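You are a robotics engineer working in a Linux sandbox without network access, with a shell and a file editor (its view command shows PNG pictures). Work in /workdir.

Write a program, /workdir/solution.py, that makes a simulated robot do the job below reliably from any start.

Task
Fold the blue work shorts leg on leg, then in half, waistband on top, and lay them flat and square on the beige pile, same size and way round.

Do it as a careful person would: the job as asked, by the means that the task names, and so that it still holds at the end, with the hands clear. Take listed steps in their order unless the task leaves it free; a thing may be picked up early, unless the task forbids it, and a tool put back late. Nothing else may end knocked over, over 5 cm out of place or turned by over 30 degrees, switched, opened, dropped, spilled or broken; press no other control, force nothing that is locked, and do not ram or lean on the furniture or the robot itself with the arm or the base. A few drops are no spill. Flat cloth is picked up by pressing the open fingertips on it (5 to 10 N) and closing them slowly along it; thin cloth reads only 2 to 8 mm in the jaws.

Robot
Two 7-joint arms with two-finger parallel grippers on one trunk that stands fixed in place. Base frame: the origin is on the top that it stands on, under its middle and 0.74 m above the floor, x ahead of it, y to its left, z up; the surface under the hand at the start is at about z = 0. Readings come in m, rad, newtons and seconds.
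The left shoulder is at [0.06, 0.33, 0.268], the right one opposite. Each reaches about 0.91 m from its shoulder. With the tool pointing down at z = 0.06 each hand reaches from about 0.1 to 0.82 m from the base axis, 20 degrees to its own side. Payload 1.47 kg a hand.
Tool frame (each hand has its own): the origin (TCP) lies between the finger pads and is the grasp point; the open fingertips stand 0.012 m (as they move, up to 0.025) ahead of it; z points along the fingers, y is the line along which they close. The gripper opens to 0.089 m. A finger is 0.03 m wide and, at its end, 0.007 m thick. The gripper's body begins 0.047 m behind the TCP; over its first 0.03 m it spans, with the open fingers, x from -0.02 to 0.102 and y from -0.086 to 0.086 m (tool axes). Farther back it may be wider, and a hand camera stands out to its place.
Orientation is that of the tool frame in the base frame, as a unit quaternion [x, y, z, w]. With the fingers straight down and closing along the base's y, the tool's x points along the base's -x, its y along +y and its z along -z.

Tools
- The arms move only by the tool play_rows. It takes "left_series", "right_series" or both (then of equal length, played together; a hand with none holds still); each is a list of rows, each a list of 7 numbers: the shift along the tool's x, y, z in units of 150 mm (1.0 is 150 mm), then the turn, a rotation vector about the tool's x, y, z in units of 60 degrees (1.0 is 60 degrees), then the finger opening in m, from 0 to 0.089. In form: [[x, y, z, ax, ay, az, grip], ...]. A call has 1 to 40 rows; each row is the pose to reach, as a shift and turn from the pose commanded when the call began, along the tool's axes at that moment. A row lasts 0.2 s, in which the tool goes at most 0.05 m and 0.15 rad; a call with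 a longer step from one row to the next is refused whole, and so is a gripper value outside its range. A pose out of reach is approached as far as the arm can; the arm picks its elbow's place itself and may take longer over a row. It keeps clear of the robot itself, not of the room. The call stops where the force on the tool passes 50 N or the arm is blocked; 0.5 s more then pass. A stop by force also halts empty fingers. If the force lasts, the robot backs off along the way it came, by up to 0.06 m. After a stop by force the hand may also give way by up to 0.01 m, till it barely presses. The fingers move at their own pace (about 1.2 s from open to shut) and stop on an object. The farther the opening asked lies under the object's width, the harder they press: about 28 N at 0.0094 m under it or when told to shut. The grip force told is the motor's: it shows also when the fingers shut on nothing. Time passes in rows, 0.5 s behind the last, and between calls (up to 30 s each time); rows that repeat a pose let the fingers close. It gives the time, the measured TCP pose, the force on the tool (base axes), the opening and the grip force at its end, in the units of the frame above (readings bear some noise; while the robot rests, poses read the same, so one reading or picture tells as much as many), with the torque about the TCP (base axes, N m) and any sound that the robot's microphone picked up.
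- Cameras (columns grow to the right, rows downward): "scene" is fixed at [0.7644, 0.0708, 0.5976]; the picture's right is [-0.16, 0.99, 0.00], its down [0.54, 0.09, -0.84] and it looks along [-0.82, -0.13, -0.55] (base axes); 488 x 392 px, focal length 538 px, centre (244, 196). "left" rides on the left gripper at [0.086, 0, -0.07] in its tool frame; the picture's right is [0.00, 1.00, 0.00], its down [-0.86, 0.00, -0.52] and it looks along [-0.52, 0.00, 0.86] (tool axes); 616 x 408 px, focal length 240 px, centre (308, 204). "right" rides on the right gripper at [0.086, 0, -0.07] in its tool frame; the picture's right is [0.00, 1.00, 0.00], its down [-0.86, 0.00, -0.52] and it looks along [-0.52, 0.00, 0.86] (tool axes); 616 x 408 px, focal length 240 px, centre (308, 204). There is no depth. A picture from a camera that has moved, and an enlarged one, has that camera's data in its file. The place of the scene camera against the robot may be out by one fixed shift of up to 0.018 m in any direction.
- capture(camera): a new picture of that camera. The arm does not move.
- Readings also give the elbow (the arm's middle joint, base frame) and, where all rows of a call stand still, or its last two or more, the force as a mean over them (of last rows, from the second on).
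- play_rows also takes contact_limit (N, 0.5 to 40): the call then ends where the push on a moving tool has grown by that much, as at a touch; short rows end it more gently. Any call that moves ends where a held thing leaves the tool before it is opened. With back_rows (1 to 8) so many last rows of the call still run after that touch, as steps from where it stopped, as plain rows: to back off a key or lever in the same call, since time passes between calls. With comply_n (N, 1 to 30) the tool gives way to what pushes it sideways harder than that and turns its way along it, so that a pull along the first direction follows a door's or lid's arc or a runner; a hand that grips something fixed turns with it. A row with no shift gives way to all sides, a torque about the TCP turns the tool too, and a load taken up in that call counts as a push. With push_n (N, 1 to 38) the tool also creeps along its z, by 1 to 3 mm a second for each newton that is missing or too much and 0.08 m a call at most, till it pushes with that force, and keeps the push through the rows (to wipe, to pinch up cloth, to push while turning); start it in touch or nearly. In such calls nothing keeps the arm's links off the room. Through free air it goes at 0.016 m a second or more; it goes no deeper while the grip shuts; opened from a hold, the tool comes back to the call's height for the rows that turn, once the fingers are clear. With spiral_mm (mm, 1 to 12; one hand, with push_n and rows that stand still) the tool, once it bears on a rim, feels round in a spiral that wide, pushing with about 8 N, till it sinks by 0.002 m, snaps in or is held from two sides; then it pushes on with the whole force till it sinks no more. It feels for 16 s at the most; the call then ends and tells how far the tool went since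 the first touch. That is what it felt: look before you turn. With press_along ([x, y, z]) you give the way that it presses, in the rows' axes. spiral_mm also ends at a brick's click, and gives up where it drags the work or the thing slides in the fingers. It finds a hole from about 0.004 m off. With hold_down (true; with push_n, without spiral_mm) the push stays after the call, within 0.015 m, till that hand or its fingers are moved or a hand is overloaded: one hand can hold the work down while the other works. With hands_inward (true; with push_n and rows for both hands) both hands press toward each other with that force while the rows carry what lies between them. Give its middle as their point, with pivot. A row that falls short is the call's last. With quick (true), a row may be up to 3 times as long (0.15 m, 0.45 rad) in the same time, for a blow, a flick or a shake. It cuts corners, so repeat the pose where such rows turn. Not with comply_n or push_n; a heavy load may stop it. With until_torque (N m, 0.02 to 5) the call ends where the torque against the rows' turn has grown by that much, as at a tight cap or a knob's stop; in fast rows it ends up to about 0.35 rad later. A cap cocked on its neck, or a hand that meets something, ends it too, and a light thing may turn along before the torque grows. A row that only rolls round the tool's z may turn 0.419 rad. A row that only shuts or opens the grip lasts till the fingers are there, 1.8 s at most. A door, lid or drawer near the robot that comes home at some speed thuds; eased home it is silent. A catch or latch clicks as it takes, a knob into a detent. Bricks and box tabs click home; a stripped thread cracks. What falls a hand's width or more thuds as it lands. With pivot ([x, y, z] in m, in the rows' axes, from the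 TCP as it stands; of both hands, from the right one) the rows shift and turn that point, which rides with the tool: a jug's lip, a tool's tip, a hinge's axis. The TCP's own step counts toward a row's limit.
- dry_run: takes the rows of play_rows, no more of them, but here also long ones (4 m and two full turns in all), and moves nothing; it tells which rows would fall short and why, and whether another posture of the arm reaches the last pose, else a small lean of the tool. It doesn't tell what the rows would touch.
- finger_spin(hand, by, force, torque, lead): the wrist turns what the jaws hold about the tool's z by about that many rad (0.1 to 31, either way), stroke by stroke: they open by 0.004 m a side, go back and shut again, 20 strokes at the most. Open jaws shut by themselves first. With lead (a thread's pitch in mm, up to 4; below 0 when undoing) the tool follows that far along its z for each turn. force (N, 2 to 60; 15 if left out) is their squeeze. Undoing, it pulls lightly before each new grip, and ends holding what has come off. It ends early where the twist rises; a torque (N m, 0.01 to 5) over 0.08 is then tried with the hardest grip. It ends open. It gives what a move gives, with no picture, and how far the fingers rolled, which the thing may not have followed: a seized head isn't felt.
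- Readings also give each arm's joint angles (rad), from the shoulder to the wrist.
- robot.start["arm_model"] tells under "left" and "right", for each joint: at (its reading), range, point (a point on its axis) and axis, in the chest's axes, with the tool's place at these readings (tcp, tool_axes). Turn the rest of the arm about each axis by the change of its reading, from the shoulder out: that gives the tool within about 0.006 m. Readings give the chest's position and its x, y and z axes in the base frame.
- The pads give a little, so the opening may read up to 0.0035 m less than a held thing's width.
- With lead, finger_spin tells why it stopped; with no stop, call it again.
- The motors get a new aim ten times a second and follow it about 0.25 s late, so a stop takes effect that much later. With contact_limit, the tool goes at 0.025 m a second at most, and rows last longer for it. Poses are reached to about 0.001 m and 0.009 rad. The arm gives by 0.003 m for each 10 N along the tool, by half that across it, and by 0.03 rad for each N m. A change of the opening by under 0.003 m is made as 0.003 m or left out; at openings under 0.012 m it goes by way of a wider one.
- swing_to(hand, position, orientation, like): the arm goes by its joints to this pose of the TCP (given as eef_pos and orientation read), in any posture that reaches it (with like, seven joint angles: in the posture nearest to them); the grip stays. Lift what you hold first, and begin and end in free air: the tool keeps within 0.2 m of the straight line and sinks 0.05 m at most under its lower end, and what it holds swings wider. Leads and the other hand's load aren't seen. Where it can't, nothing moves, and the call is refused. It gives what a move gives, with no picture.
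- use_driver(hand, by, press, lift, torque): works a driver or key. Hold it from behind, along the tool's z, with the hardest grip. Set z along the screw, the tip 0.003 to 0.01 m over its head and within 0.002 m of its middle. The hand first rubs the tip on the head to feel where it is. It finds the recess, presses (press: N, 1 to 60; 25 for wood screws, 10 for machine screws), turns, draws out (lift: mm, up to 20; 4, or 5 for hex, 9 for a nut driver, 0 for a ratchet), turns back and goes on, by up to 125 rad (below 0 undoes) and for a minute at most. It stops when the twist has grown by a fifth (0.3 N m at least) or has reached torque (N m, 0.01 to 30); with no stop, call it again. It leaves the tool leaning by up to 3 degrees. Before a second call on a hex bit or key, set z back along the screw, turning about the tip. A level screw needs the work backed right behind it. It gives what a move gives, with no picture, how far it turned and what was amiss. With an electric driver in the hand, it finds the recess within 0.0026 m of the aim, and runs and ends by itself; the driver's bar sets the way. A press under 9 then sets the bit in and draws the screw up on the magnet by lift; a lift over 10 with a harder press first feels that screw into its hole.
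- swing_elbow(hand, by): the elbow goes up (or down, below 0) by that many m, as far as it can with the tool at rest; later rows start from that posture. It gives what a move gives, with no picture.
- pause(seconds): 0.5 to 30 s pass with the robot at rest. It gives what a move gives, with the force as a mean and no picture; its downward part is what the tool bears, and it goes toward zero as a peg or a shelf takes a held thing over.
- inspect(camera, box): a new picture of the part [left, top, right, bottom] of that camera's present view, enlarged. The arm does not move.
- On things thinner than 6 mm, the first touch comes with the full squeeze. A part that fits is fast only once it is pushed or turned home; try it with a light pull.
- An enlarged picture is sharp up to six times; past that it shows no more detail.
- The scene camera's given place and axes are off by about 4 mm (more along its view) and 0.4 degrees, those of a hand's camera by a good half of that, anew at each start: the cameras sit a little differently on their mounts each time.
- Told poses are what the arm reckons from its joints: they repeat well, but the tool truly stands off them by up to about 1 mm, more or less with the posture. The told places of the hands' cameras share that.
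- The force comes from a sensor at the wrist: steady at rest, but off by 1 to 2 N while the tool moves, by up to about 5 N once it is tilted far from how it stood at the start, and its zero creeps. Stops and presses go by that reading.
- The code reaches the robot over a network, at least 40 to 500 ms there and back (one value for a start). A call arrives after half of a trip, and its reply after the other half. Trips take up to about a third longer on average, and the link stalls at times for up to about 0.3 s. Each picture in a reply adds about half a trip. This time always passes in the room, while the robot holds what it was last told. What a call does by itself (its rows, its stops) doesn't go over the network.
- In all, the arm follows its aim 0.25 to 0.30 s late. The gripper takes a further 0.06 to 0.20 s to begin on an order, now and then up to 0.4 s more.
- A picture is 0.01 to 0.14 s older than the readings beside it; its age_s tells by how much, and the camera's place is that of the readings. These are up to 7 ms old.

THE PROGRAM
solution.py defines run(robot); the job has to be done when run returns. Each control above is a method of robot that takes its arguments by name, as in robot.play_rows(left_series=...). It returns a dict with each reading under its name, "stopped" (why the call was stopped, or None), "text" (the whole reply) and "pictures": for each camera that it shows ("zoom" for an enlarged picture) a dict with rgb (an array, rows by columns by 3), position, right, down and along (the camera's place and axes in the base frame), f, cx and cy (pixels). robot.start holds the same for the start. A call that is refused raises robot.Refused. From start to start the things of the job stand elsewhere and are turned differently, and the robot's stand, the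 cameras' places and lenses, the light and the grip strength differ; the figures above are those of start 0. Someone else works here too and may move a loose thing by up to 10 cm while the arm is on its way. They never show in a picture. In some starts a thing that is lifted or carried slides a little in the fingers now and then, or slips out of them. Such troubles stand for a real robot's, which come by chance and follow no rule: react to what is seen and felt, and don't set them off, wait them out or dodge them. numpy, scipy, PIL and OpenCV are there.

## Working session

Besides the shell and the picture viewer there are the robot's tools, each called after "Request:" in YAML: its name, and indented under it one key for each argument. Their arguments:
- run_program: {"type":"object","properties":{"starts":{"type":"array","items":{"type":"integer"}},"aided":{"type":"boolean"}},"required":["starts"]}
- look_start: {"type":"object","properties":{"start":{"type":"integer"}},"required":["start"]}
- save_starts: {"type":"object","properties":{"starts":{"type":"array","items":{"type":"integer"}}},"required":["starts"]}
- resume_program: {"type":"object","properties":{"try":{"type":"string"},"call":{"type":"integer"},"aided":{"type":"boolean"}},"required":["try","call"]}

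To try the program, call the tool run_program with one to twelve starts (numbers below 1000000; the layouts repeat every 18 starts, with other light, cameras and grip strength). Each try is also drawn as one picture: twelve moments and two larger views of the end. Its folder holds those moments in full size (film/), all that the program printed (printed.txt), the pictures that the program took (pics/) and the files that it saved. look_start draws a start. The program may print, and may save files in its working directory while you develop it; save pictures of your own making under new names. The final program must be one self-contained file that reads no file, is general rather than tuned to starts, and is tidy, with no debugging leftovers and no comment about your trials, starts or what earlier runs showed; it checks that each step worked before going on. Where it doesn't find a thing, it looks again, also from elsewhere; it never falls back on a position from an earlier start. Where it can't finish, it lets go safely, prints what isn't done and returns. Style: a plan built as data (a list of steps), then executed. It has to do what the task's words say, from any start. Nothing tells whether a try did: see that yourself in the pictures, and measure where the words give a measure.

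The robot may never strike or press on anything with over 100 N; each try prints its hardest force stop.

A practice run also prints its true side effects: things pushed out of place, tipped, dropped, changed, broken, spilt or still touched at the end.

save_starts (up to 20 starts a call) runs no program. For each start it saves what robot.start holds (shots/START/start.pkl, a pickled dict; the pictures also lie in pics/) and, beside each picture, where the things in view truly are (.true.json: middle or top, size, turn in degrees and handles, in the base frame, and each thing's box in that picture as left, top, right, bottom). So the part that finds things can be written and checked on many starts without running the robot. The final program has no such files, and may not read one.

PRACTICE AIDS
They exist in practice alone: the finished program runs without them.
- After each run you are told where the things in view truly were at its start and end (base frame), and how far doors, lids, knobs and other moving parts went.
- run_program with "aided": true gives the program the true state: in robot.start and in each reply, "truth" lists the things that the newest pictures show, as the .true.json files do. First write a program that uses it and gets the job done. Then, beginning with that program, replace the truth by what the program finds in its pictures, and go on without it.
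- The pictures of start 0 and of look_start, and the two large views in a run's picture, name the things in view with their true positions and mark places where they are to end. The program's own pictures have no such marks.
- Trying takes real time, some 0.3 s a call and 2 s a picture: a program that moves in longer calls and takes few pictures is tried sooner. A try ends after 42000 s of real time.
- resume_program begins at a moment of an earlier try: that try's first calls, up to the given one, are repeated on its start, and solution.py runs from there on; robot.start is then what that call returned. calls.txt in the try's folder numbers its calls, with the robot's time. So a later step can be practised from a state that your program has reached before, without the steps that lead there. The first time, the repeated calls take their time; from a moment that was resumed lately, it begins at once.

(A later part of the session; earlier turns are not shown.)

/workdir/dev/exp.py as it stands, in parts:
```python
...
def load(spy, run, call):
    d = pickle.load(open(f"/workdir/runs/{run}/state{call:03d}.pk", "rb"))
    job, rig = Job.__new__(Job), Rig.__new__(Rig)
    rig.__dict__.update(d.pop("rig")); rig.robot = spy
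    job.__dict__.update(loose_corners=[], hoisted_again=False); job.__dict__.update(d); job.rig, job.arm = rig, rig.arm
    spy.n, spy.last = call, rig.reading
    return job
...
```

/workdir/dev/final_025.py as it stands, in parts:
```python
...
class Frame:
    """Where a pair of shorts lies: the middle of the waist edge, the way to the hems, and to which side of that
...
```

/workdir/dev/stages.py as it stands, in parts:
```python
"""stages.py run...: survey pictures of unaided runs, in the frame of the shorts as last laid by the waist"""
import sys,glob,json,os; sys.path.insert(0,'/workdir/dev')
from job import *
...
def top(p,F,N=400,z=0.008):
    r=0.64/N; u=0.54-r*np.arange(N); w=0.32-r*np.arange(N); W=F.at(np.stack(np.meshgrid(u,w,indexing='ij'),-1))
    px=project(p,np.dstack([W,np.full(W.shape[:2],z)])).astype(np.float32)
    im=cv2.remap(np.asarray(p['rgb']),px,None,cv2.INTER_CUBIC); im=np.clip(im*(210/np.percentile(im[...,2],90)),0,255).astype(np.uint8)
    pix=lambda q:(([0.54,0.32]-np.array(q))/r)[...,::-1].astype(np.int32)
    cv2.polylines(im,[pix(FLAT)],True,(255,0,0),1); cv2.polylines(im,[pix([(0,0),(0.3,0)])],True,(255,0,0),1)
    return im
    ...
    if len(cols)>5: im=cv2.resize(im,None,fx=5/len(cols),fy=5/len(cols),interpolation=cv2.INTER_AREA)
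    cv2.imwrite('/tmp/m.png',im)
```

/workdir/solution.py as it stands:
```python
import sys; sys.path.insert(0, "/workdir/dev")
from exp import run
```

Request:
run_program:
  starts: [721,19,37,55,73,734,140,554,722,736,729,720]
  aided: true

```text
start 721: the program ran to its end; ended at 216 s after 103 calls; force stops 0; side effects: none; picture: runs/026_start721/film.png
truly, at the start (base frame, m): blue work shorts middle [0.359, -0.054, 0.027], its own corners (two of the hem, then the upper outer ends) [[0.335, -0.002, 0.001], [0.289, -0.118, 0.001], [0.31, -0.064, 0.013], [0.279, -0.017, 0.001]], the middle of its top edge [0.278, -0.172, 0.034], 24% lying open
truly, at the end (base frame, m): blue work shorts middle [0.366, 0.322, 0.046], its own corners (two of the hem, then the upper outer ends) [[0.314, 0.298, 0.033], [0.341, 0.509, 0.041], [0.265, 0.392, 0.064], [0.206, 0.313, 0.048]], the middle of its top edge [0.26, 0.215, 0.035], 31% lying open; folded beige work shorts middle [0.38, 0.378, 0.024], turned 85.0 degrees; folded beige work shorts middle [0.388, 0.373, 0.008], turned 82.0 degrees
0 s: find the pile and the shorts
11 s: unfold the shorts in the air
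61 s: spread them with the waistband flat
87 s: lay them flat by the waistband
129 s: fold leg on leg
180 s: smooth the upper leg
180 s: fold them in half and lay them on the pile
206 s: check that they lie square on the pile
size and edges are within 2.5 cm of the pile's; the shorts overhang it by 2.3 cm
trouble: the shorts do not match the pile
Not done: check that they lie square on the pile

start 19: the program ran to its end; ended at 208 s after 93 calls; force stops 0; side effects: none; picture: runs/026_start19/film.png
truly, at the start (base frame, m): blue work shorts middle [0.359, -0.054, 0.027], its own corners (two of the hem, then the upper outer ends) [[0.335, -0.002, 0.001], [0.289, -0.118, 0.001], [0.31, -0.064, 0.013], [0.279, -0.017, 0.001]], the middle of its top edge [0.278, -0.172, 0.034], 24% lying open; folded beige work shorts middle [0.38, 0.378, 0.024], turned 85.0 degrees; folded beige work shorts middle [0.388, 0.373, 0.008], turned 82.0 degrees
truly, at the end (base frame, m): blue work shorts middle [0.427, 0.151, 0.018], its own corners (two of the hem, then the upper outer ends) [[0.634, 0.235, -0.034], [0.609, 0.233, -0.042], [0.232, 0.11, 0.015], [0.216, 0.212, 0.013]], the middle of its top edge [0.267, 0.038, 0.021], 30% lying open; folded beige work shorts middle [0.378, 0.386, 0.024], turned 87.0 degrees; folded beige work shorts middle [0.387, 0.383, 0.008], turned 84.0 degrees
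0 s: find the pile and the shorts
12 s: unfold the shorts in the air
63 s: spread them with the waistband flat
92 s: lay them flat by the waistband
136 s: fold leg on leg
183 s: smooth the upper leg
trouble: the legs do not lie on each other
Not done: smooth the upper leg; fold them in half and lay them on the pile; check that they lie square on the pile

start 37: the program ran to its end; ended at 248 s after 99 calls; force stops 0; side effects: none; picture: runs/026_start37/film.png
truly, at the start (base frame, m): blue work shorts middle [0.359, -0.054, 0.027], its own corners (two of the hem, then the upper outer ends) [[0.335, -0.002, 0.001], [0.289, -0.118, 0.001], [0.31, -0.064, 0.013], [0.279, -0.017, 0.001]], the middle of its top edge [0.278, -0.172, 0.034], 24% lying open; folded beige work shorts middle [0.38, 0.378, 0.024], turned 85.0 degrees; folded beige work shorts middle [0.388, 0.373, 0.008], turned 82.0 degrees
truly, at the end (base frame, m): blue work shorts middle [0.428, 0.149, 0.017], its own corners (two of the hem, then the upper outer ends) [[0.636, 0.24, -0.024], [0.623, 0.24, -0.043], [0.228, 0.113, 0.014], [0.215, 0.181, 0.015]], the middle of its top edge [0.293, 0.027, 0.021], 31% lying open; folded beige work shorts middle [0.38, 0.382, 0.024], turned 86.0 degrees; folded beige work shorts middle [0.389, 0.379, 0.008], turned 84.0 degrees
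0 s: find the pile and the shorts
22 s: unfold the shorts in the air
77 s: spread them with the waistband flat
106 s: lay them flat by the waistband
149 s: fold leg on leg
202 s: smooth the upper leg
trouble: the legs do not lie on each other
Not done: smooth the upper leg; fold them in half and lay them on the pile; check that they lie square on the pile

start 55: the program ran to its end; ended at 190 s after 93 calls; force stops 0; side effects: none; picture: runs/026_start55/film.png
truly, at the start (base frame, m): blue work shorts middle [0.359, -0.054, 0.027], its own corners (two of the hem, then the upper outer ends) [[0.335, -0.002, 0.001], [0.289, -0.118, 0.001], [0.31, -0.064, 0.013], [0.279, -0.017, 0.001]], the middle of its top edge [0.278, -0.172, 0.034], 24% lying open; folded beige work shorts middle [0.38, 0.378, 0.024], turned 85.0 degrees; folded beige work shorts middle [0.388, 0.373, 0.008], turned 82.0 degrees
truly, at the end (base frame, m): blue work shorts middle [0.397, 0.353, 0.042], its own corners (two of the hem, then the upper outer ends) [[0.363, 0.512, 0.034], [0.327, 0.525, 0.045], [0.257, 0.413, 0.046], [0.279, 0.413, 0.063]], the middle of its top edge [0.242, 0.239, 0.054], 30% lying open; folded beige work shorts middle [0.38, 0.378, 0.024], turned 85.0 degrees; folded beige work shorts middle [0.388, 0.373, 0.008], turned 82.0 degrees
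0 s: find the pile and the shorts
11 s: unfold the shorts in the air
60 s: spread them with the waistband flat
84 s: lay them flat by the waistband
118 s: fold leg on leg
162 s: smooth the upper leg
162 s: fold them in half and lay them on the pile
184 s: check that they lie square on the pile
size and edges are within 1.5 cm of the pile's; the shorts overhang it by 0.4 cm
Done: the shorts lie folded on the pile.

start 73: the program ran to its end; ended at 248 s after 112 calls; force stops 0; side effects: none; picture: runs/026_start73/film.png
truly, at the start (base frame, m): blue work shorts middle [0.359, -0.054, 0.027], its own corners (two of the hem, then the upper outer ends) [[0.335, -0.002, 0.001], [0.289, -0.118, 0.001], [0.31, -0.064, 0.013], [0.279, -0.017, 0.001]], the middle of its top edge [0.278, -0.172, 0.034], 24% lying open; folded beige work shorts middle [0.38, 0.378, 0.024], turned 85.0 degrees; folded beige work shorts middle [0.388, 0.373, 0.008], turned 82.0 degrees
truly, at the end (base frame, m): blue work shorts middle [0.398, 0.154, 0.016], its own corners (two of the hem, then the upper outer ends) [[0.643, 0.167, 0.01], [0.604, 0.106, 0.005], [0.194, 0.23, 0.014], [0.227, 0.231, 0.029]], the middle of its top edge [0.184, 0.056, 0.022], 29% lying open; folded beige work shorts middle [0.378, 0.385, 0.024], turned 86.0 degrees; folded beige work shorts middle [0.386, 0.38, 0.008], turned 83.0 degrees
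0 s: find the pile and the shorts
19 s: unfold the shorts in the air
65 s: spread them with the waistband flat
87 s: lay them flat by the waistband
trouble: the hips do not lie at their full width
128 s: lay them flat by the waistband
175 s: fold leg on leg
222 s: smooth the upper leg
trouble: the legs do not lie on each other
Not done: smooth the upper leg; fold them in half and lay them on the pile; check that they lie square on the pile

start 734: the program ran to its end; ended at 225 s after 96 calls; force stops 0; side effects: none; picture: runs/026_start734/film.png
truly, at the start (base frame, m): blue work shorts middle [0.182, -0.078, 0.027], its own corners (two of the hem, then the upper outer ends) [[0.175, -0.02, 0.002], [0.095, -0.116, 0.001], [0.132, -0.071, 0.013], [0.117, -0.017, 0.001]], the middle of its top edge [0.068, -0.164, 0.033], 24% lying open; folded beige work shorts middle [0.507, 0.339, 0.024], turned 40.0 degrees; folded beige work shorts middle [0.509, 0.33, 0.008], turned 38.0 degrees
truly, at the end (base frame, m): blue work shorts middle [0.527, 0.102, 0.01], its own corners (two of the hem, then the upper outer ends) [[0.763, 0.074, -0.024], [0.765, 0.1, -0.045], [0.362, 0.235, 0.016], [0.391, 0.247, 0.007]], the middle of its top edge [0.297, 0.121, 0.044], 33% lying open; folded beige work shorts middle [0.517, 0.375, 0.024], turned 47.0 degrees; folded beige work shorts middle [0.524, 0.37, 0.008], turned 44.0 degrees
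0 s: find the pile and the shorts
20 s: unfold the shorts in the air
76 s: spread them with the waistband flat
102 s: lay them flat by the waistband
139 s: fold leg on leg
195 s: smooth the upper leg
trouble: the legs do not lie on each other
Not done: smooth the upper leg; fold them in half and lay them on the pile; check that they lie square on the pile

start 140: the program ran to its end; ended at 229 s after 109 calls; force stops 0; side effects: none; picture: runs/026_start140/film.png
truly, at the start (base frame, m): blue work shorts middle [0.182, -0.078, 0.027], its own corners (two of the hem, then the upper outer ends) [[0.175, -0.02, 0.002], [0.095, -0.116, 0.001], [0.132, -0.071, 0.013], [0.117, -0.017, 0.001]], the middle of its top edge [0.068, -0.164, 0.033], 24% lying open; folded beige work shorts middle [0.507, 0.339, 0.024], turned 40.0 degrees; folded beige work shorts middle [0.509, 0.33, 0.008], turned 38.0 degrees
truly, at the end (base frame, m): blue work shorts middle [0.514, 0.316, 0.042], its own corners (two of the hem, then the upper outer ends) [[0.601, 0.456, 0.034], [0.608, 0.483, 0.051], [0.446, 0.449, 0.052], [0.462, 0.445, 0.065]], the middle of its top edge [0.319, 0.343, 0.059], 31% lying open; folded beige work shorts middle [0.508, 0.339, 0.024], turned 40.0 degrees; folded beige work shorts middle [0.509, 0.33, 0.008], turned 38.0 degrees
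0 s: find the pile and the shorts
12 s: unfold the shorts in the air
62 s: spread them with the waistband flat
88 s: lay them flat by the waistband
126 s: fold leg on leg
172 s: smooth the upper leg
200 s: fold them in half and lay them on the pile
224 s: check that they lie square on the pile
size and edges are within 0.7 cm of the pile's; the shorts overhang it by 0.4 cm
Done: the shorts lie folded on the pile.

start 554: the program ran to its end; ended at 254 s after 113 calls; force stops 0; side effects: none; picture: runs/026_start554/film.png
truly, at the start (base frame, m): blue work shorts middle [0.182, -0.078, 0.027], its own corners (two of the hem, then the upper outer ends) [[0.175, -0.02, 0.002], [0.095, -0.116, 0.001], [0.132, -0.071, 0.013], [0.117, -0.017, 0.001]], the middle of its top edge [0.068, -0.164, 0.033], 24% lying open; folded beige work shorts middle [0.507, 0.339, 0.024], turned 40.0 degrees; folded beige work shorts middle [0.509, 0.33, 0.008], turned 38.0 degrees
truly, at the end (base frame, m): blue work shorts middle [0.506, 0.1, 0.013], its own corners (two of the hem, then the upper outer ends) [[0.751, 0.119, 0.013], [0.753, 0.137, 0.002], [0.312, 0.22, 0.016], [0.361, 0.237, 0.017]], the middle of its top edge [0.282, 0.097, 0.025], 35% lying open; folded beige work shorts middle [0.509, 0.347, 0.024], turned 43.0 degrees; folded beige work shorts middle [0.51, 0.331, 0.008], turned 38.0 degrees
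0 s: find the pile and the shorts
18 s: unfold the shorts in the air
70 s: spread them with the waistband flat
95 s: lay them flat by the waistband
trouble: the hips do not lie at their full width
134 s: lay them flat by the waistband
171 s: fold leg on leg
226 s: smooth the upper leg
trouble: the legs do not lie on each other
Not done: smooth the upper leg; fold them in half and lay them on the pile; check that they lie square on the pile

start 722: the program ran to its end; ended at 248 s after 97 calls; force stops 0; side effects: none; picture: runs/026_start722/film.png
truly, at the start (base frame, m): blue work shorts middle [0.183, -0.095, 0.027], its own corners (two of the hem, then the upper outer ends) [[0.177, -0.037, 0.002], [0.096, -0.132, 0.001], [0.133, -0.088, 0.013], [0.119, -0.033, 0.001]], the middle of its top edge [0.069, -0.18, 0.033], 24% lying open; folded beige work shorts middle [0.482, 0.339, 0.024], turned 63.0 degrees; folded beige work shorts middle [0.484, 0.324, 0.008], turned 61.0 degrees
truly, at the end (base frame, m): blue work shorts middle [0.529, 0.071, 0.005], its own corners (two of the hem, then the upper outer ends) [[0.742, 0.06, -0.081], [0.741, 0.104, -0.077], [0.361, 0.212, 0.018], [0.378, 0.212, 0.023]], the middle of its top edge [0.301, 0.059, 0.022], 28% lying open; folded beige work shorts middle [0.484, 0.343, 0.024], turned 66.0 degrees; folded beige work shorts middle [0.486, 0.326, 0.008], turned 63.0 degrees
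0 s: find the pile and the shorts
22 s: unfold the shorts in the air
79 s: spread them with the waistband flat
111 s: lay them flat by the waistband
159 s: fold leg on leg
218 s: smooth the upper leg
trouble: the legs do not lie on each other
Not done: smooth the upper leg; fold them in half and lay them on the pile; check that they lie square on the pile

start 736: the program ran to its end; ended at 240 s after 97 calls; force stops 0; side effects: none; picture: runs/026_start736/film.png
truly, at the start (base frame, m): blue work shorts middle [0.286, -0.116, 0.027], its own corners (two of the hem, then the upper outer ends) [[0.238, -0.085, 0.002], [0.261, -0.207, 0.001], [0.249, -0.15, 0.013], [0.198, -0.127, 0.001]], the middle of its top edge [0.281, -0.258, 0.033], 24% lying open; folded beige work shorts middle [0.375, 0.363, 0.024], turned 80.0 degrees; folded beige work shorts middle [0.379, 0.354, 0.008], turned 78.0 degrees
truly, at the end (base frame, m): blue work shorts middle [0.53, 0.165, -0.028], its own corners (two of the hem, then the upper outer ends) [[0.625, 0.295, -0.188], [0.588, 0.335, -0.167], [0.347, 0.211, 0.016], [0.35, 0.21, 0.013]], the middle of its top edge [0.343, 0.045, 0.029], 24% lying open; folded beige work shorts middle [0.373, 0.385, 0.024], turned 89.0 degrees; folded beige work shorts middle [0.381, 0.385, 0.008], turned 87.0 degrees
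0 s: find the pile and the shorts
22 s: unfold the shorts in the air
77 s: spread them with the waistband flat
106 s: lay them flat by the waistband
152 s: fold leg on leg
211 s: smooth the upper leg
trouble: the legs do not lie on each other
Not done: smooth the upper leg; fold them in half and lay them on the pile; check that they lie square on the pile

start 729: the program ran to its end; ended at 236 s after 113 calls; force stops 0; side effects: none; picture: runs/026_start729/film.png
truly, at the start (base frame, m): blue work shorts middle [0.316, -0.31, 0.027], its own corners (two of the hem, then the upper outer ends) [[0.291, -0.259, 0.002], [0.248, -0.376, 0.001], [0.267, -0.321, 0.013], [0.235, -0.275, 0.001]], the middle of its top edge [0.239, -0.43, 0.034], 24% lying open; folded beige work shorts middle [0.324, 0.163, 0.024], turned 106.0 degrees; folded beige work shorts middle [0.333, 0.155, 0.008], turned 104.0 degrees
truly, at the end (base frame, m): blue work shorts middle [0.346, 0.147, 0.043], its own corners (two of the hem, then the upper outer ends) [[0.254, 0.285, 0.034], [0.212, 0.28, 0.035], [0.232, 0.16, 0.053], [0.197, 0.16, 0.049]], the middle of its top edge [0.227, -0.011, 0.058], 31% lying open; folded beige work shorts middle [0.324, 0.163, 0.024], turned 106.0 degrees; folded beige work shorts middle [0.333, 0.155, 0.008], turned 104.0 degrees
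0 s: find the pile and the shorts
15 s: unfold the shorts in the air
73 s: spread them with the waistband flat
100 s: lay them flat by the waistband
147 s: fold leg on leg
196 s: smooth the upper leg
196 s: fold them in half and lay them on the pile
227 s: check that they lie square on the pile
size and edges are within 1.1 cm of the pile's; the shorts overhang it by 0.7 cm
Done: the shorts lie folded on the pile.

start 720: the program ran to its end; ended at 213 s after 96 calls; force stops 0; side effects: none; picture: runs/026_start720/film.png
truly, at the start (base frame, m): blue work shorts middle [0.244, -0.018, 0.027], its own corners (two of the hem, then the upper outer ends) [[0.284, -0.059, 0.002], [0.29, 0.065, 0.001], [0.288, 0.008, 0.013], [0.333, -0.027, 0.001]], the middle of its top edge [0.282, 0.12, 0.034], 24% lying open; folded beige work shorts middle [0.309, -0.406, 0.024], turned -91.0 degrees; folded beige work shorts middle [0.301, -0.406, 0.008], turned -94.0 degrees; leaflet middle [0.761, 0.125, 0.133], turned 90.0 degrees
truly, at the end (base frame, m): blue work shorts middle [0.293, -0.374, 0.042], its own corners (two of the hem, then the upper outer ends) [[0.32, -0.517, 0.044], [0.341, -0.544, 0.055], [0.452, -0.41, 0.026], [0.429, -0.447, 0.053]], the middle of its top edge [0.449, -0.265, 0.06], 31% lying open; folded beige work shorts middle [0.309, -0.406, 0.024], turned -91.0 degrees; folded beige work shorts middle [0.301, -0.406, 0.008], turned -94.0 degrees
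0 s: find the pile and the shorts
12 s: unfold the shorts in the air
64 s: spread them with the waistband flat
93 s: lay them flat by the waistband
133 s: fold leg on leg
181 s: smooth the upper leg
181 s: fold them in half and lay them on the pile
206 s: check that they lie square on the pile
size and edges are within 1.9 cm of the pile's; the shorts overhang it by 1.3 cm
Done: the shorts lie folded on the pile.
```

```bash
cd /workdir; cp dev/final_025.py solution.py; for d in runs/026_*; do echo "== $d"; grep -E "\] (SWEEP|SWEPT|strip|result|rough|covered) " $d/log.txt | sed -E 's/(\.[0-9]{4})[0-9]+/\1/g; s/array|np.float64//g' | tr '\n' ' ' | cut -c1-700; echo; done; grep -A14 "SWEEP" runs/026_start734/log.txt | grep -v "joints allow" | cut -c1-150
python3 - <<'E'
import sys,glob,pickle,os,re; sys.path.insert(0,'/workdir/dev')
from stages import *
cols=[]
for s in (721,19,37,55,73,734,140,554,722,736):
    d=f'/workdir/runs/026_start{s}'
    st=sorted(glob.glob(d+'/state*.pk')); D=[pickle.load(open(f,'rb')) for f in st]
    ks=[i for i,x in enumerate(D) if 'shorts' in x]; F=D[ks[0]]['shorts']; free=D[0]['free'] 
    ims=[]
    for i in range(ks[0]-1,len(D)):
        n=int(st[i][-6:-3]); f=glob.glob(d+f'/s{n-1:03d}_{free}_*.pkl')
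        if f and 'pile' not in f[0]: ims.append(top(pickle.load(open(f[0],'rb')),Frame(F.origin,F.angle),N=240)); cv2.putText(ims[-1],f'{s} {n}',(4,14),0,0.5,(255,0,0),2)
    cols.append(np.vstack((ims+[0*ims[0]]*5)[:5]))
cv2.imwrite('/tmp/m.png',np.hstack(cols)[...,::-1])
E
```

```text
== runs/026_start140
[60 t125.8] covered 1.0 0.0228 [60 t125.8] rough 9.9735 12 [60 t125.8] rough 10.9682 12 [82 t171.9] strip 0.0048 (([0.009, 0.002]), (0.0108)) [82 t171.9] SWEEP c 10.4382 [96 t200.0] strip 0.0049 (([0.009, 0.004]), (0.0037)) [96 t200.0] SWEEP a 7.6901 [96 t200.0] strip 0.0049 (([0.009, 0.004]), (0.0037)) [96 t200.0] SWEPT 7.6901 [109 t228.9] result [ 0.006  0.004 -0.003  0.004] [109 t228.9] rough 5.8891 11.0 

== runs/026_start19
[58 t135.7] covered 1.0 0.0111 [58 t135.7] rough 4.2153 12 [58 t135.7] rough 10.6221 12 [80 t182.8] strip 0.0028 (([0.005, 0.016]), (-0.0358)) [80 t182.8] SWEEP b 8.3203 [90 t203.6] strip 0.0209 (([-0.004,  0.224]), (-0.5834)) 

== runs/026_start37
[60 t149.4] covered 1.0 0.0226 [60 t149.4] rough 7.8496 12 [60 t149.4] rough 21.4565 12 [82 t202.4] strip 0.0032 (([0.016, 0.019]), (-0.0544)) [82 t202.4] SWEEP c 17.3367 [96 t241.4] strip 0.0212 (([0.029, 0.185]), (-0.4819)) 

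== runs/026_start55
[58 t117.9] covered 1.0 0.0111 [58 t117.9] rough 5.3061 12 [58 t117.9] rough 3.4369 12 [80 t161.8] strip 0.0024 (([-0.004,  0.01 ]), (-0.0520)) [80 t161.8] SWEEP a 3.5225 [80 t161.8] strip 0.0024 (([-0.004,  0.01 ]), (-0.0520)) [80 t161.8] SWEPT 3.5225 [93 t190.1] result [ 0.007 -0.    -0.004 -0.015] [93 t190.1] rough 4.0527 11.0 

== runs/026_start554
[59 t131.3] covered 0.9851 0.0451 [78 t171.3] covered 0.9962 0.0293 [78 t171.3] rough 4.3328 15 [78 t171.3] rough 7.0226 15 [100 t226.0] strip 0.0042 (([-0.012,  0.002]), (-0.0424)) [100 t226.0] SWEEP b 12.7496 [110 t250.0] strip 0.0222 (([0.042, 0.043]), (0.0626)) 

== runs/026_start720
[61 t132.8] covered 0.9649 0.0032 [61 t132.8] rough 3.1826 12 [61 t132.8] rough 3.2326 12 [83 t180.9] strip 0.0040 (([-0.005,  0.014]), (0.0104)) [83 t180.9] SWEEP c 3.6747 [83 t180.9] strip 0.0040 (([-0.005,  0.014]), (0.0104)) [83 t180.9] SWEPT 3.6747 [96 t212.1] result [-0.002  0.007 -0.013 -0.019] [96 t212.1] rough 5.2859 11.0 

== runs/026_start721
[63 t128.7] covered 1.0 0.0094 [63 t128.7] rough 3.8614 12 [63 t128.7] rough 3.5627 12 [87 t179.6] strip 0.0030 (([ 0.01 , -0.003]), (0.0214)) [87 t179.6] SWEEP a 4.0955 [87 t179.6] strip 0.0030 (([ 0.01 , -0.003]), (0.0214)) [87 t179.6] SWEPT 4.0955 [100 t212.1] result [-0.023 -0.006 -0.022 -0.025] 

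== runs/026_start722
[62 t159.1] covered 1.0 0.0150 [62 t159.1] rough 6.7002 12 [62 t159.1] rough 5.2112 12 [84 t218.1] strip 0.0021 (([-0.002, -0.   ]), (-0.0314)) [84 t218.1] SWEEP d 9.3678 [94 t242.4] strip 0.0267 (([0.028, 0.081]), (-0.1139)) 

== runs/026_start729
[72 t147.3] covered 1.0 0.0182 [72 t147.3] rough 3.3183 12 [72 t147.3] rough 7.3532 12 [94 t195.5] strip 0.0020 (([-0.009,  0.016]), (-0.0560)) [94 t195.5] SWEEP a 4.0088 [94 t195.5] strip 0.0020 (([-0.009,  0.016]), (-0.0560)) [94 t195.5] SWEPT 4.0088 [113 t235.8] result [-0.007 -0.001 -0.001 -0.011] [113 t235.8] rough 3.8627 11.0 

== runs/026_start73
[57 t124.8] covered 0.9556 0.0534 [77 t175.4] covered 0.9684 0.0448 [77 t175.4] rough 2.9938 15 [77 t175.4] rough 14.6967 15 [99 t221.9] strip 0.0061 (([-0.017,  0.022]), (-0.1419)) [99 t221.9] SWEEP d 9.0323 [109 t243.6] strip 0.0196 (([-0.029,  0.243]), (-0.6106)) 

== runs/026_start734
[61 t139.4] covered 0.9963 0.0294 [61 t139.4] rough 11.3902 12 [61 t139.4] rough 18.1128 12 [83 t195.3] strip 0.0043 (([-0.001,  0.007]), (-0.0572)) [83 t195.3] SWEEP a 18.2167 [93 t220.5] strip 0.0216 (([0.035, 0.082]), (-0.0409)) 

== runs/026_start736
[62 t152.2] covered 0.9968 0.0121 [62 t152.2] rough 8.6987 12 [62 t152.2] rough 9.4324 12 [84 t210.8] strip 0.0021 (([ 0.022, -0.001]), (0.0513)) [84 t210.8] SWEEP a 17.3644 [94 t234.2] strip 0.0232 (([0.121, 0.087]), (0.3785)) 

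[83 t195.3] SWEEP a 18.216711
[84 t199.0]   . swing_to  r p[ 0.419 -0.342  0.2  ] F[-0.2, 0.3, 0.2] w0.05 q[-0.03 -0.34  0.    2.47 -0.    1.02  0.  ] 
[85 t202.7]   . play_rows 10 l p[0.314 0.043 0.081] F[-0.3, 0.5, -0.4] w0.0605 q[ 0.64 -0.03  0.21  2.55  0.01  0.61 -1.39] 
[86 t206.7]   . play_rows 12 l p[0.398 0.149 0.078] F[-0.2, 0.3, -0.3] w0.0605 q[ 0.41 -0.01  0.09  2.55  0.01  0.61 -1.74] 
[87 t210.1]   . play_rows 13 l p[ 0.418 -0.036  0.079] F[-0.1, 0.5, -0.3] w0.0605 q[ 0.86  0.35 -0.07  2.05  0.04  0.75  1.69] 
[88 t213.9]   . play_rows 15 l p[0.537 0.117 0.079] F[-0.3, 0.4, -0.7] w0.0605 q[ 0.55  0.37 -0.13  2.02  0.07  0.75  1.29] 
[89 t215.3]   . play_rows 2 l p[0.537 0.117 0.141] F[-0.2, 0.4, -0.6] w0.0605 q[ 0.55  0.27 -0.14  1.96  0.04  0.91  1.3 ] 
[90 t217.7]   . swing_to  l p[0.498 0.31  0.383] F[-0.5, 0.3, -0.1] w0.0605 q[ 0.05 -0.3   0.    1.97 -0.01  1.25  0.05] 
[91 t220.5]   . swing_to  r p[ 0.286 -0.007  0.589] F[-0.3, 0.1, 0.2] w0.05 q[ 0.97 -0.04  0.16  1.03 -0.28  2.02  1.  ] 
[92 t220.5] pic s092_right_legs {'own_corners': [[0.763, 0.074, -0.024], [0.765, 0.1, -0.045], [0.362, 0.235, 0.016], [0.391, 0.247, 0.007]], 'neck': 
```

View /tmp/m.png

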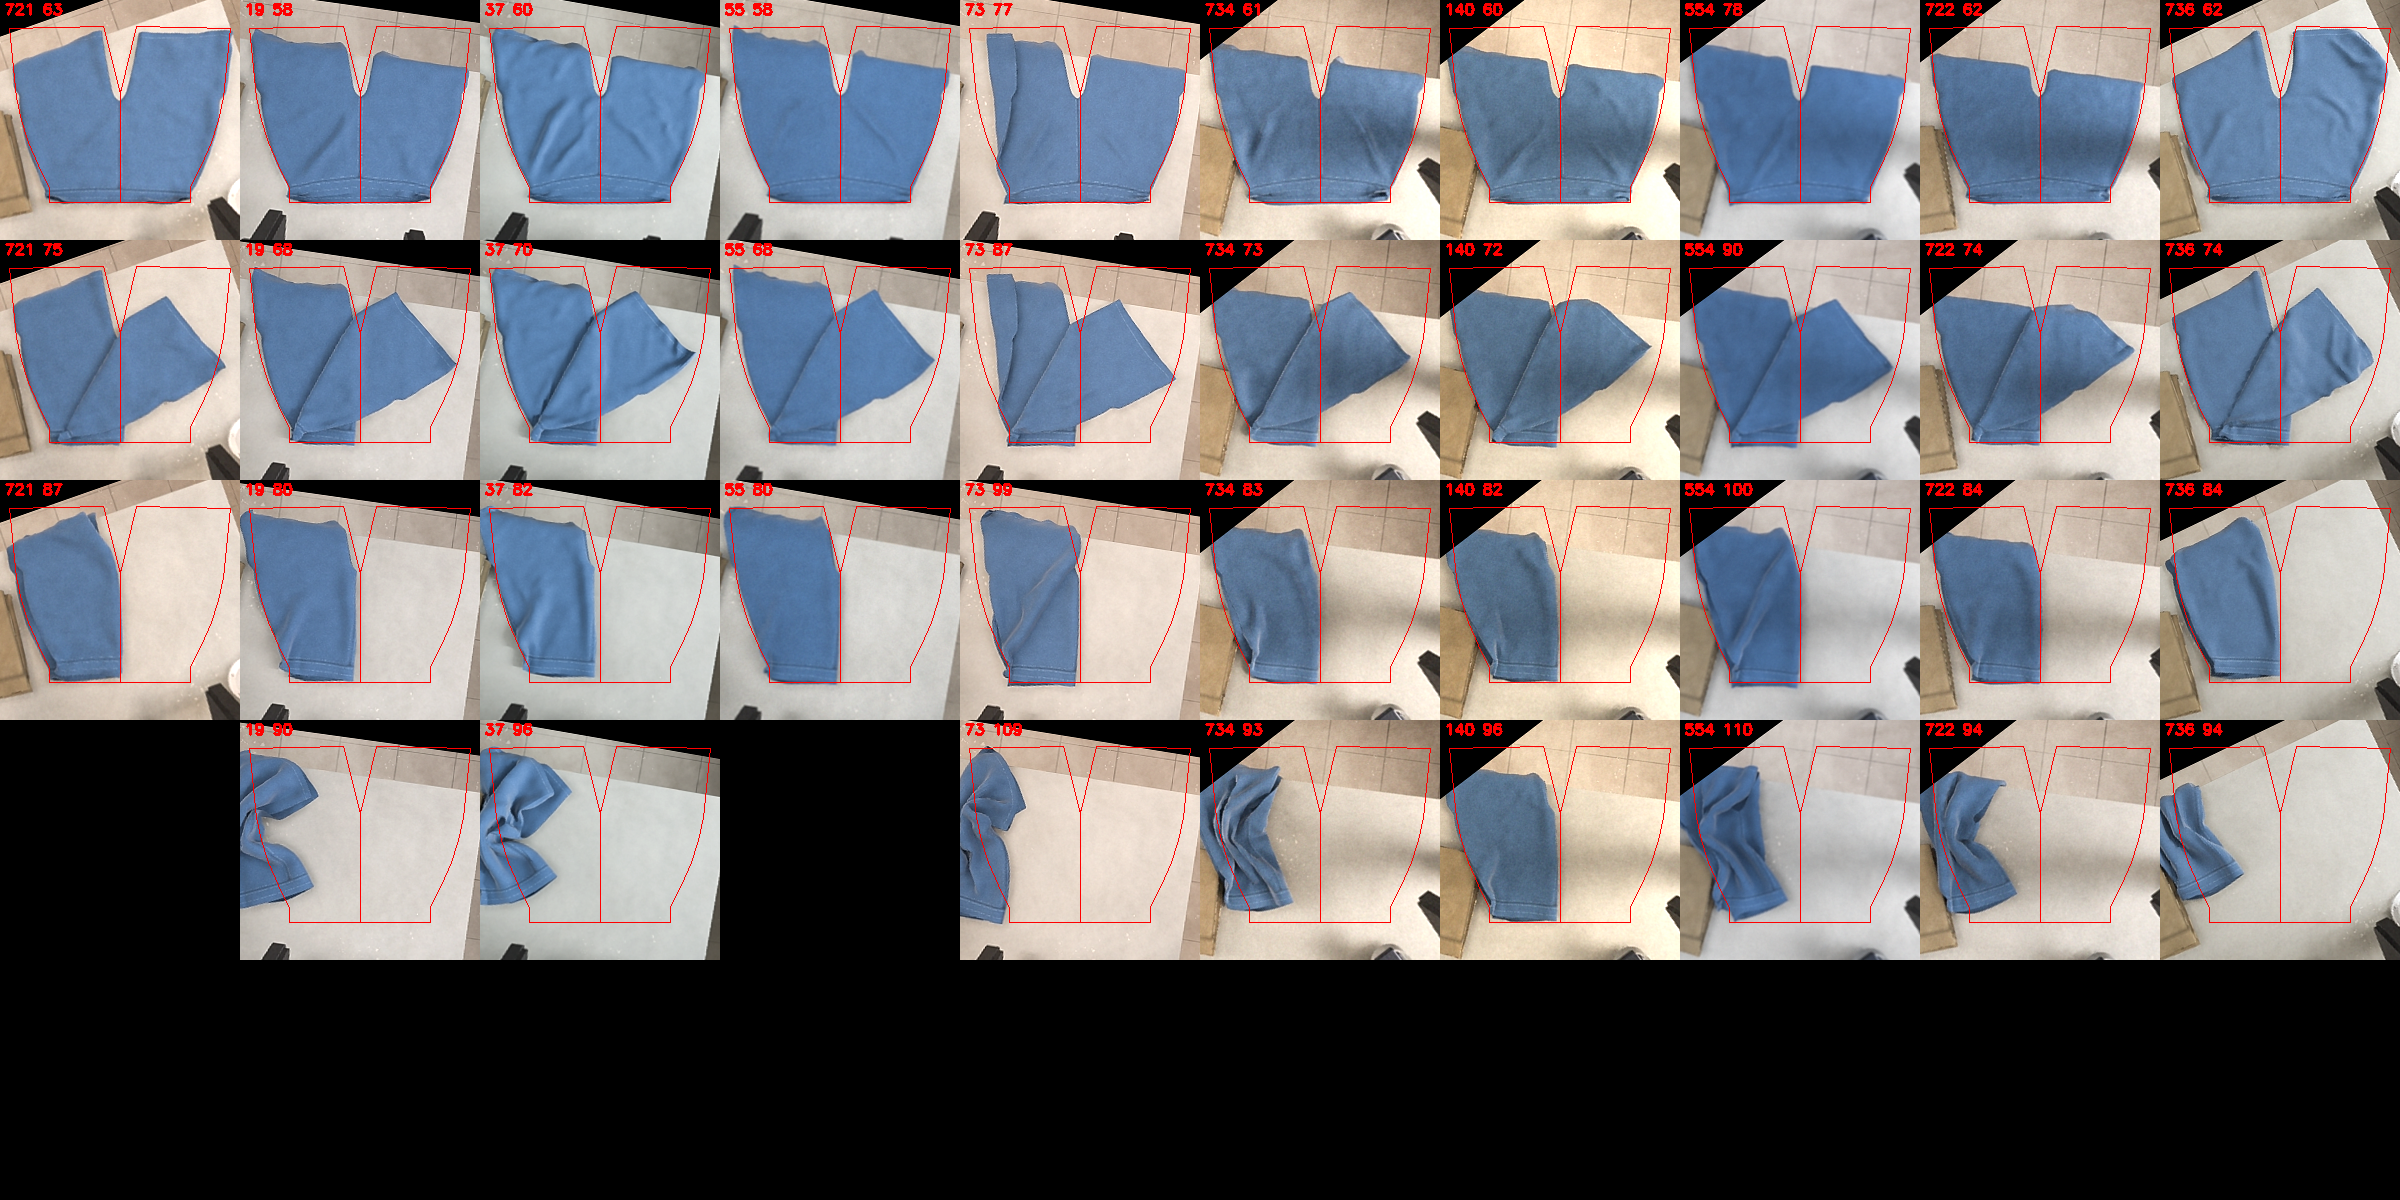

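```bash
cd /workdir; python3 dev/fin.py 026_start140 026_start55 026_start720 026_start721 026_start729 2>&1 | grep -v Warn; grep -h -E "\] (edges|hang|there|pinch|place|hem|corner) " runs/026_start721/log.txt runs/026_start720/log.txt | sed -E 's/(\.[0-9]{4})[0-9]+/\1/g; s/array|np.float64//g' | cut -c1-220; grep -A16 "== fold_onto" runs/026_start721/log.txt | grep play_rows | cut -c1-230
```

```text
140 s [0.013 0.004] w [0.015 0.013] size [-0.009 -0.002]
55 s [0.013 0.001] w [ 0.001 -0.018] size [-0.012 -0.019]
554 s [0.121 0.071] w [-0.051 -0.152] size [-0.05  -0.102]
720 s [0.001 0.006] w [-0.01  -0.025] size [ 0.005 -0.015]
721 s [-0.025 -0.01 ] w [-0.017 -0.025] size [ 0.015 -0.007]
729 s [-0.004 -0.003] w [ 0.002 -0.014] size [ 0.002 -0.016]
[9 t18.3] pinch {'right': (([ 0.31 , -0.149,  0.042]), ([ 0.6, -0.5,  7.8]), (12.7))}
[28 t60.8] place 0.5561 [ 0.19 -0.15] 0.0
[44 t87.3] corner [-0.006  0.154]
[44 t87.3] corner [-0.014 -0.162]
[47 t100.2] pinch {'left': (([0.515, 0.   , 0.028]), ([-2. ,  1. ,  7.2]), (9.2)), 'right': (([ 0.532, -0.299,  0.027]), ([-1.7, -0.2,  7.8]), (6.5))}
[47 t100.2] place 0.4019 [ 0.205 -0.   ] -0.3490
[63 t128.7] corner [ 0.017 -0.188]
[63 t128.7] corner [0.013 0.193]
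[67 t142.4] pinch {'right': (([ 0.134, -0.162,  0.03 ]), ([0.3, 1.3, 5.5]), (4.3))}
[75 t154.1] hem [ 0.206 -0.277] [0.465 0.293] [0.267 0.259]
[79 t164.5] pinch {'right': (([ 0.269, -0.304,  0.029]), ([-0.3,  0.3,  7.2]), (3.6))}
[87 t179.6] edges 0.0043 0.2700 [0.267 0.259] 0.2593
[90 t190.4] pinch {'left': (([0.486, 0.133, 0.03 ]), ([ 1.5, -0.5,  8.5]), (10.8)), 'right': (([ 0.414, -0.055,  0.031]), ([ 0.5, -0.1, 10.4]), (9.6))}
[91 t194.4] hang 0.6893
[93 t199.4] there 1.1661
[10 t24.0] pinch {'left': (([ 0.331, -0.137,  0.032]), ([-0.8,  1.2,  8.2]), (7.1000))}
[29 t64.3] place 0.5737 [0.235 0.12 ] 0.0
[45 t93.4] corner [0.002 0.182]
[45 t93.4] corner [ 0.001 -0.186]
[48 t104.1] pinch {'left': (([0.524, 0.313, 0.027]), ([-1.7,  0.1,  6.7]), (4.7)), 'right': (([ 0.567, -0.035,  0.028]), ([-0.9,  0.9,  6.3]), (4.7))}
[48 t104.1] place 0.2165 [0.58  0.105] 3.2288
[61 t132.8] corner [ 0.007 -0.188]
[61 t132.8] corner [0.004 0.186]
[64 t141.9] pinch {'left': (([0.585, 0.272, 0.028]), ([-1.4, -1.5,  7.3]), (8.1))}
[71 t153.1] hem [ 0.169 -0.243] [0.465 0.3  ] [0.267 0.258]
[75 t165.2] pinch {'left': (([0.435, 0.316, 0.028]), ([ 0. , -0.9,  6.2]), (3.7))}
[83 t180.9] edges 0.0166 0.2869 [0.267 0.258] 0.2579
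[86 t192.5] pinch {'left': (([0.363, 0.051, 0.03 ]), ([0.2, 0.2, 9.3]), (10.5)), 'right': (([ 0.369, -0.135,  0.031]), ([-1.9, -0.2, 10. ]), (11.2))}
[87 t195.8] hang 1.7967
[89 t199.7] there 1.3973
[88 t183.0]   . play_rows 6 l p[0.484 0.133 0.101] F[0.5, 0.4, 0.0] w0.0748 q[-0.16  0.21  0.6   2.22 -0.17  0.76  1.77] r p[ 0.408 -0.057  0.1  ] F[0.3, 0.0, 0.3] w0.0756 q[ 1.13  0.12 -0.47  2.31  0.08  0.72 -0.6 ] 
[89 t184.2]   . play_rows 3 l p[0.483 0.134 0.035] F[0.2, 0.5, 0.4] w0.0748 q[-0.09  0.37  0.51  2.25 -0.32  0.6   1.87] r p[ 0.411 -0.057  0.036] F[-0.4, -0.4, -0.3] w0.0756 q[ 1.13  0.3  -0.45  2.34  0.25  0.55 -0.72] 
[90 t190.4]   . play_rows 10 l p[0.486 0.133 0.03 ] F[1.5, -0.5, 8.5] w0.0108 q[-0.07  0.38  0.49  2.26 -0.34  0.56  1.88] r p[ 0.414 -0.055  0.031] F[0.5, -0.1, 10.4] w0.0096 q[ 1.11  0.31 -0.43  2.33  0.25  0.54 -0.73] 
[91 t194.4]   . play_rows 13 l p[0.485 0.133 0.352] F[0.2, -0.5, -0.6] w0.0103 q[-0.14 -0.02  0.56  1.71  0.02  1.47  1.63] r p[ 0.408 -0.057  0.352] F[0.4, 0.9, -2.1] w0.0067 q[ 1.11 -0.13 -0.41  1.81 -0.05  1.45 -0.5 ] 
[93 t199.4]   . play_rows 17 l p[0.219 0.473 0.349] F[0.7, -1.1, -0.4] w0.01 q[-0.42 -0.92 -0.17  2.39 -0.14  1.67  0.92] r p[0.203 0.269 0.348] F[-0.5, 1.4, -1.4] w0.0067 q[ 1.37  0.42 -0.21  1.21  0.4   1.44 -0.31] 
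[94 t203.9]   . play_rows 19 l p[0.49  0.441 0.076] F[-0.1, -0.5, 0.3] w0.01 q[-0.26  0.16  0.    2.33 -0.    0.64  1.2 ] r p[0.463 0.238 0.076] F[-0.8, 1.3, 1.7] w0.0067 q[ 1.12  0.95 -0.29  1.1   0.27  1.07 -0.63] 
```

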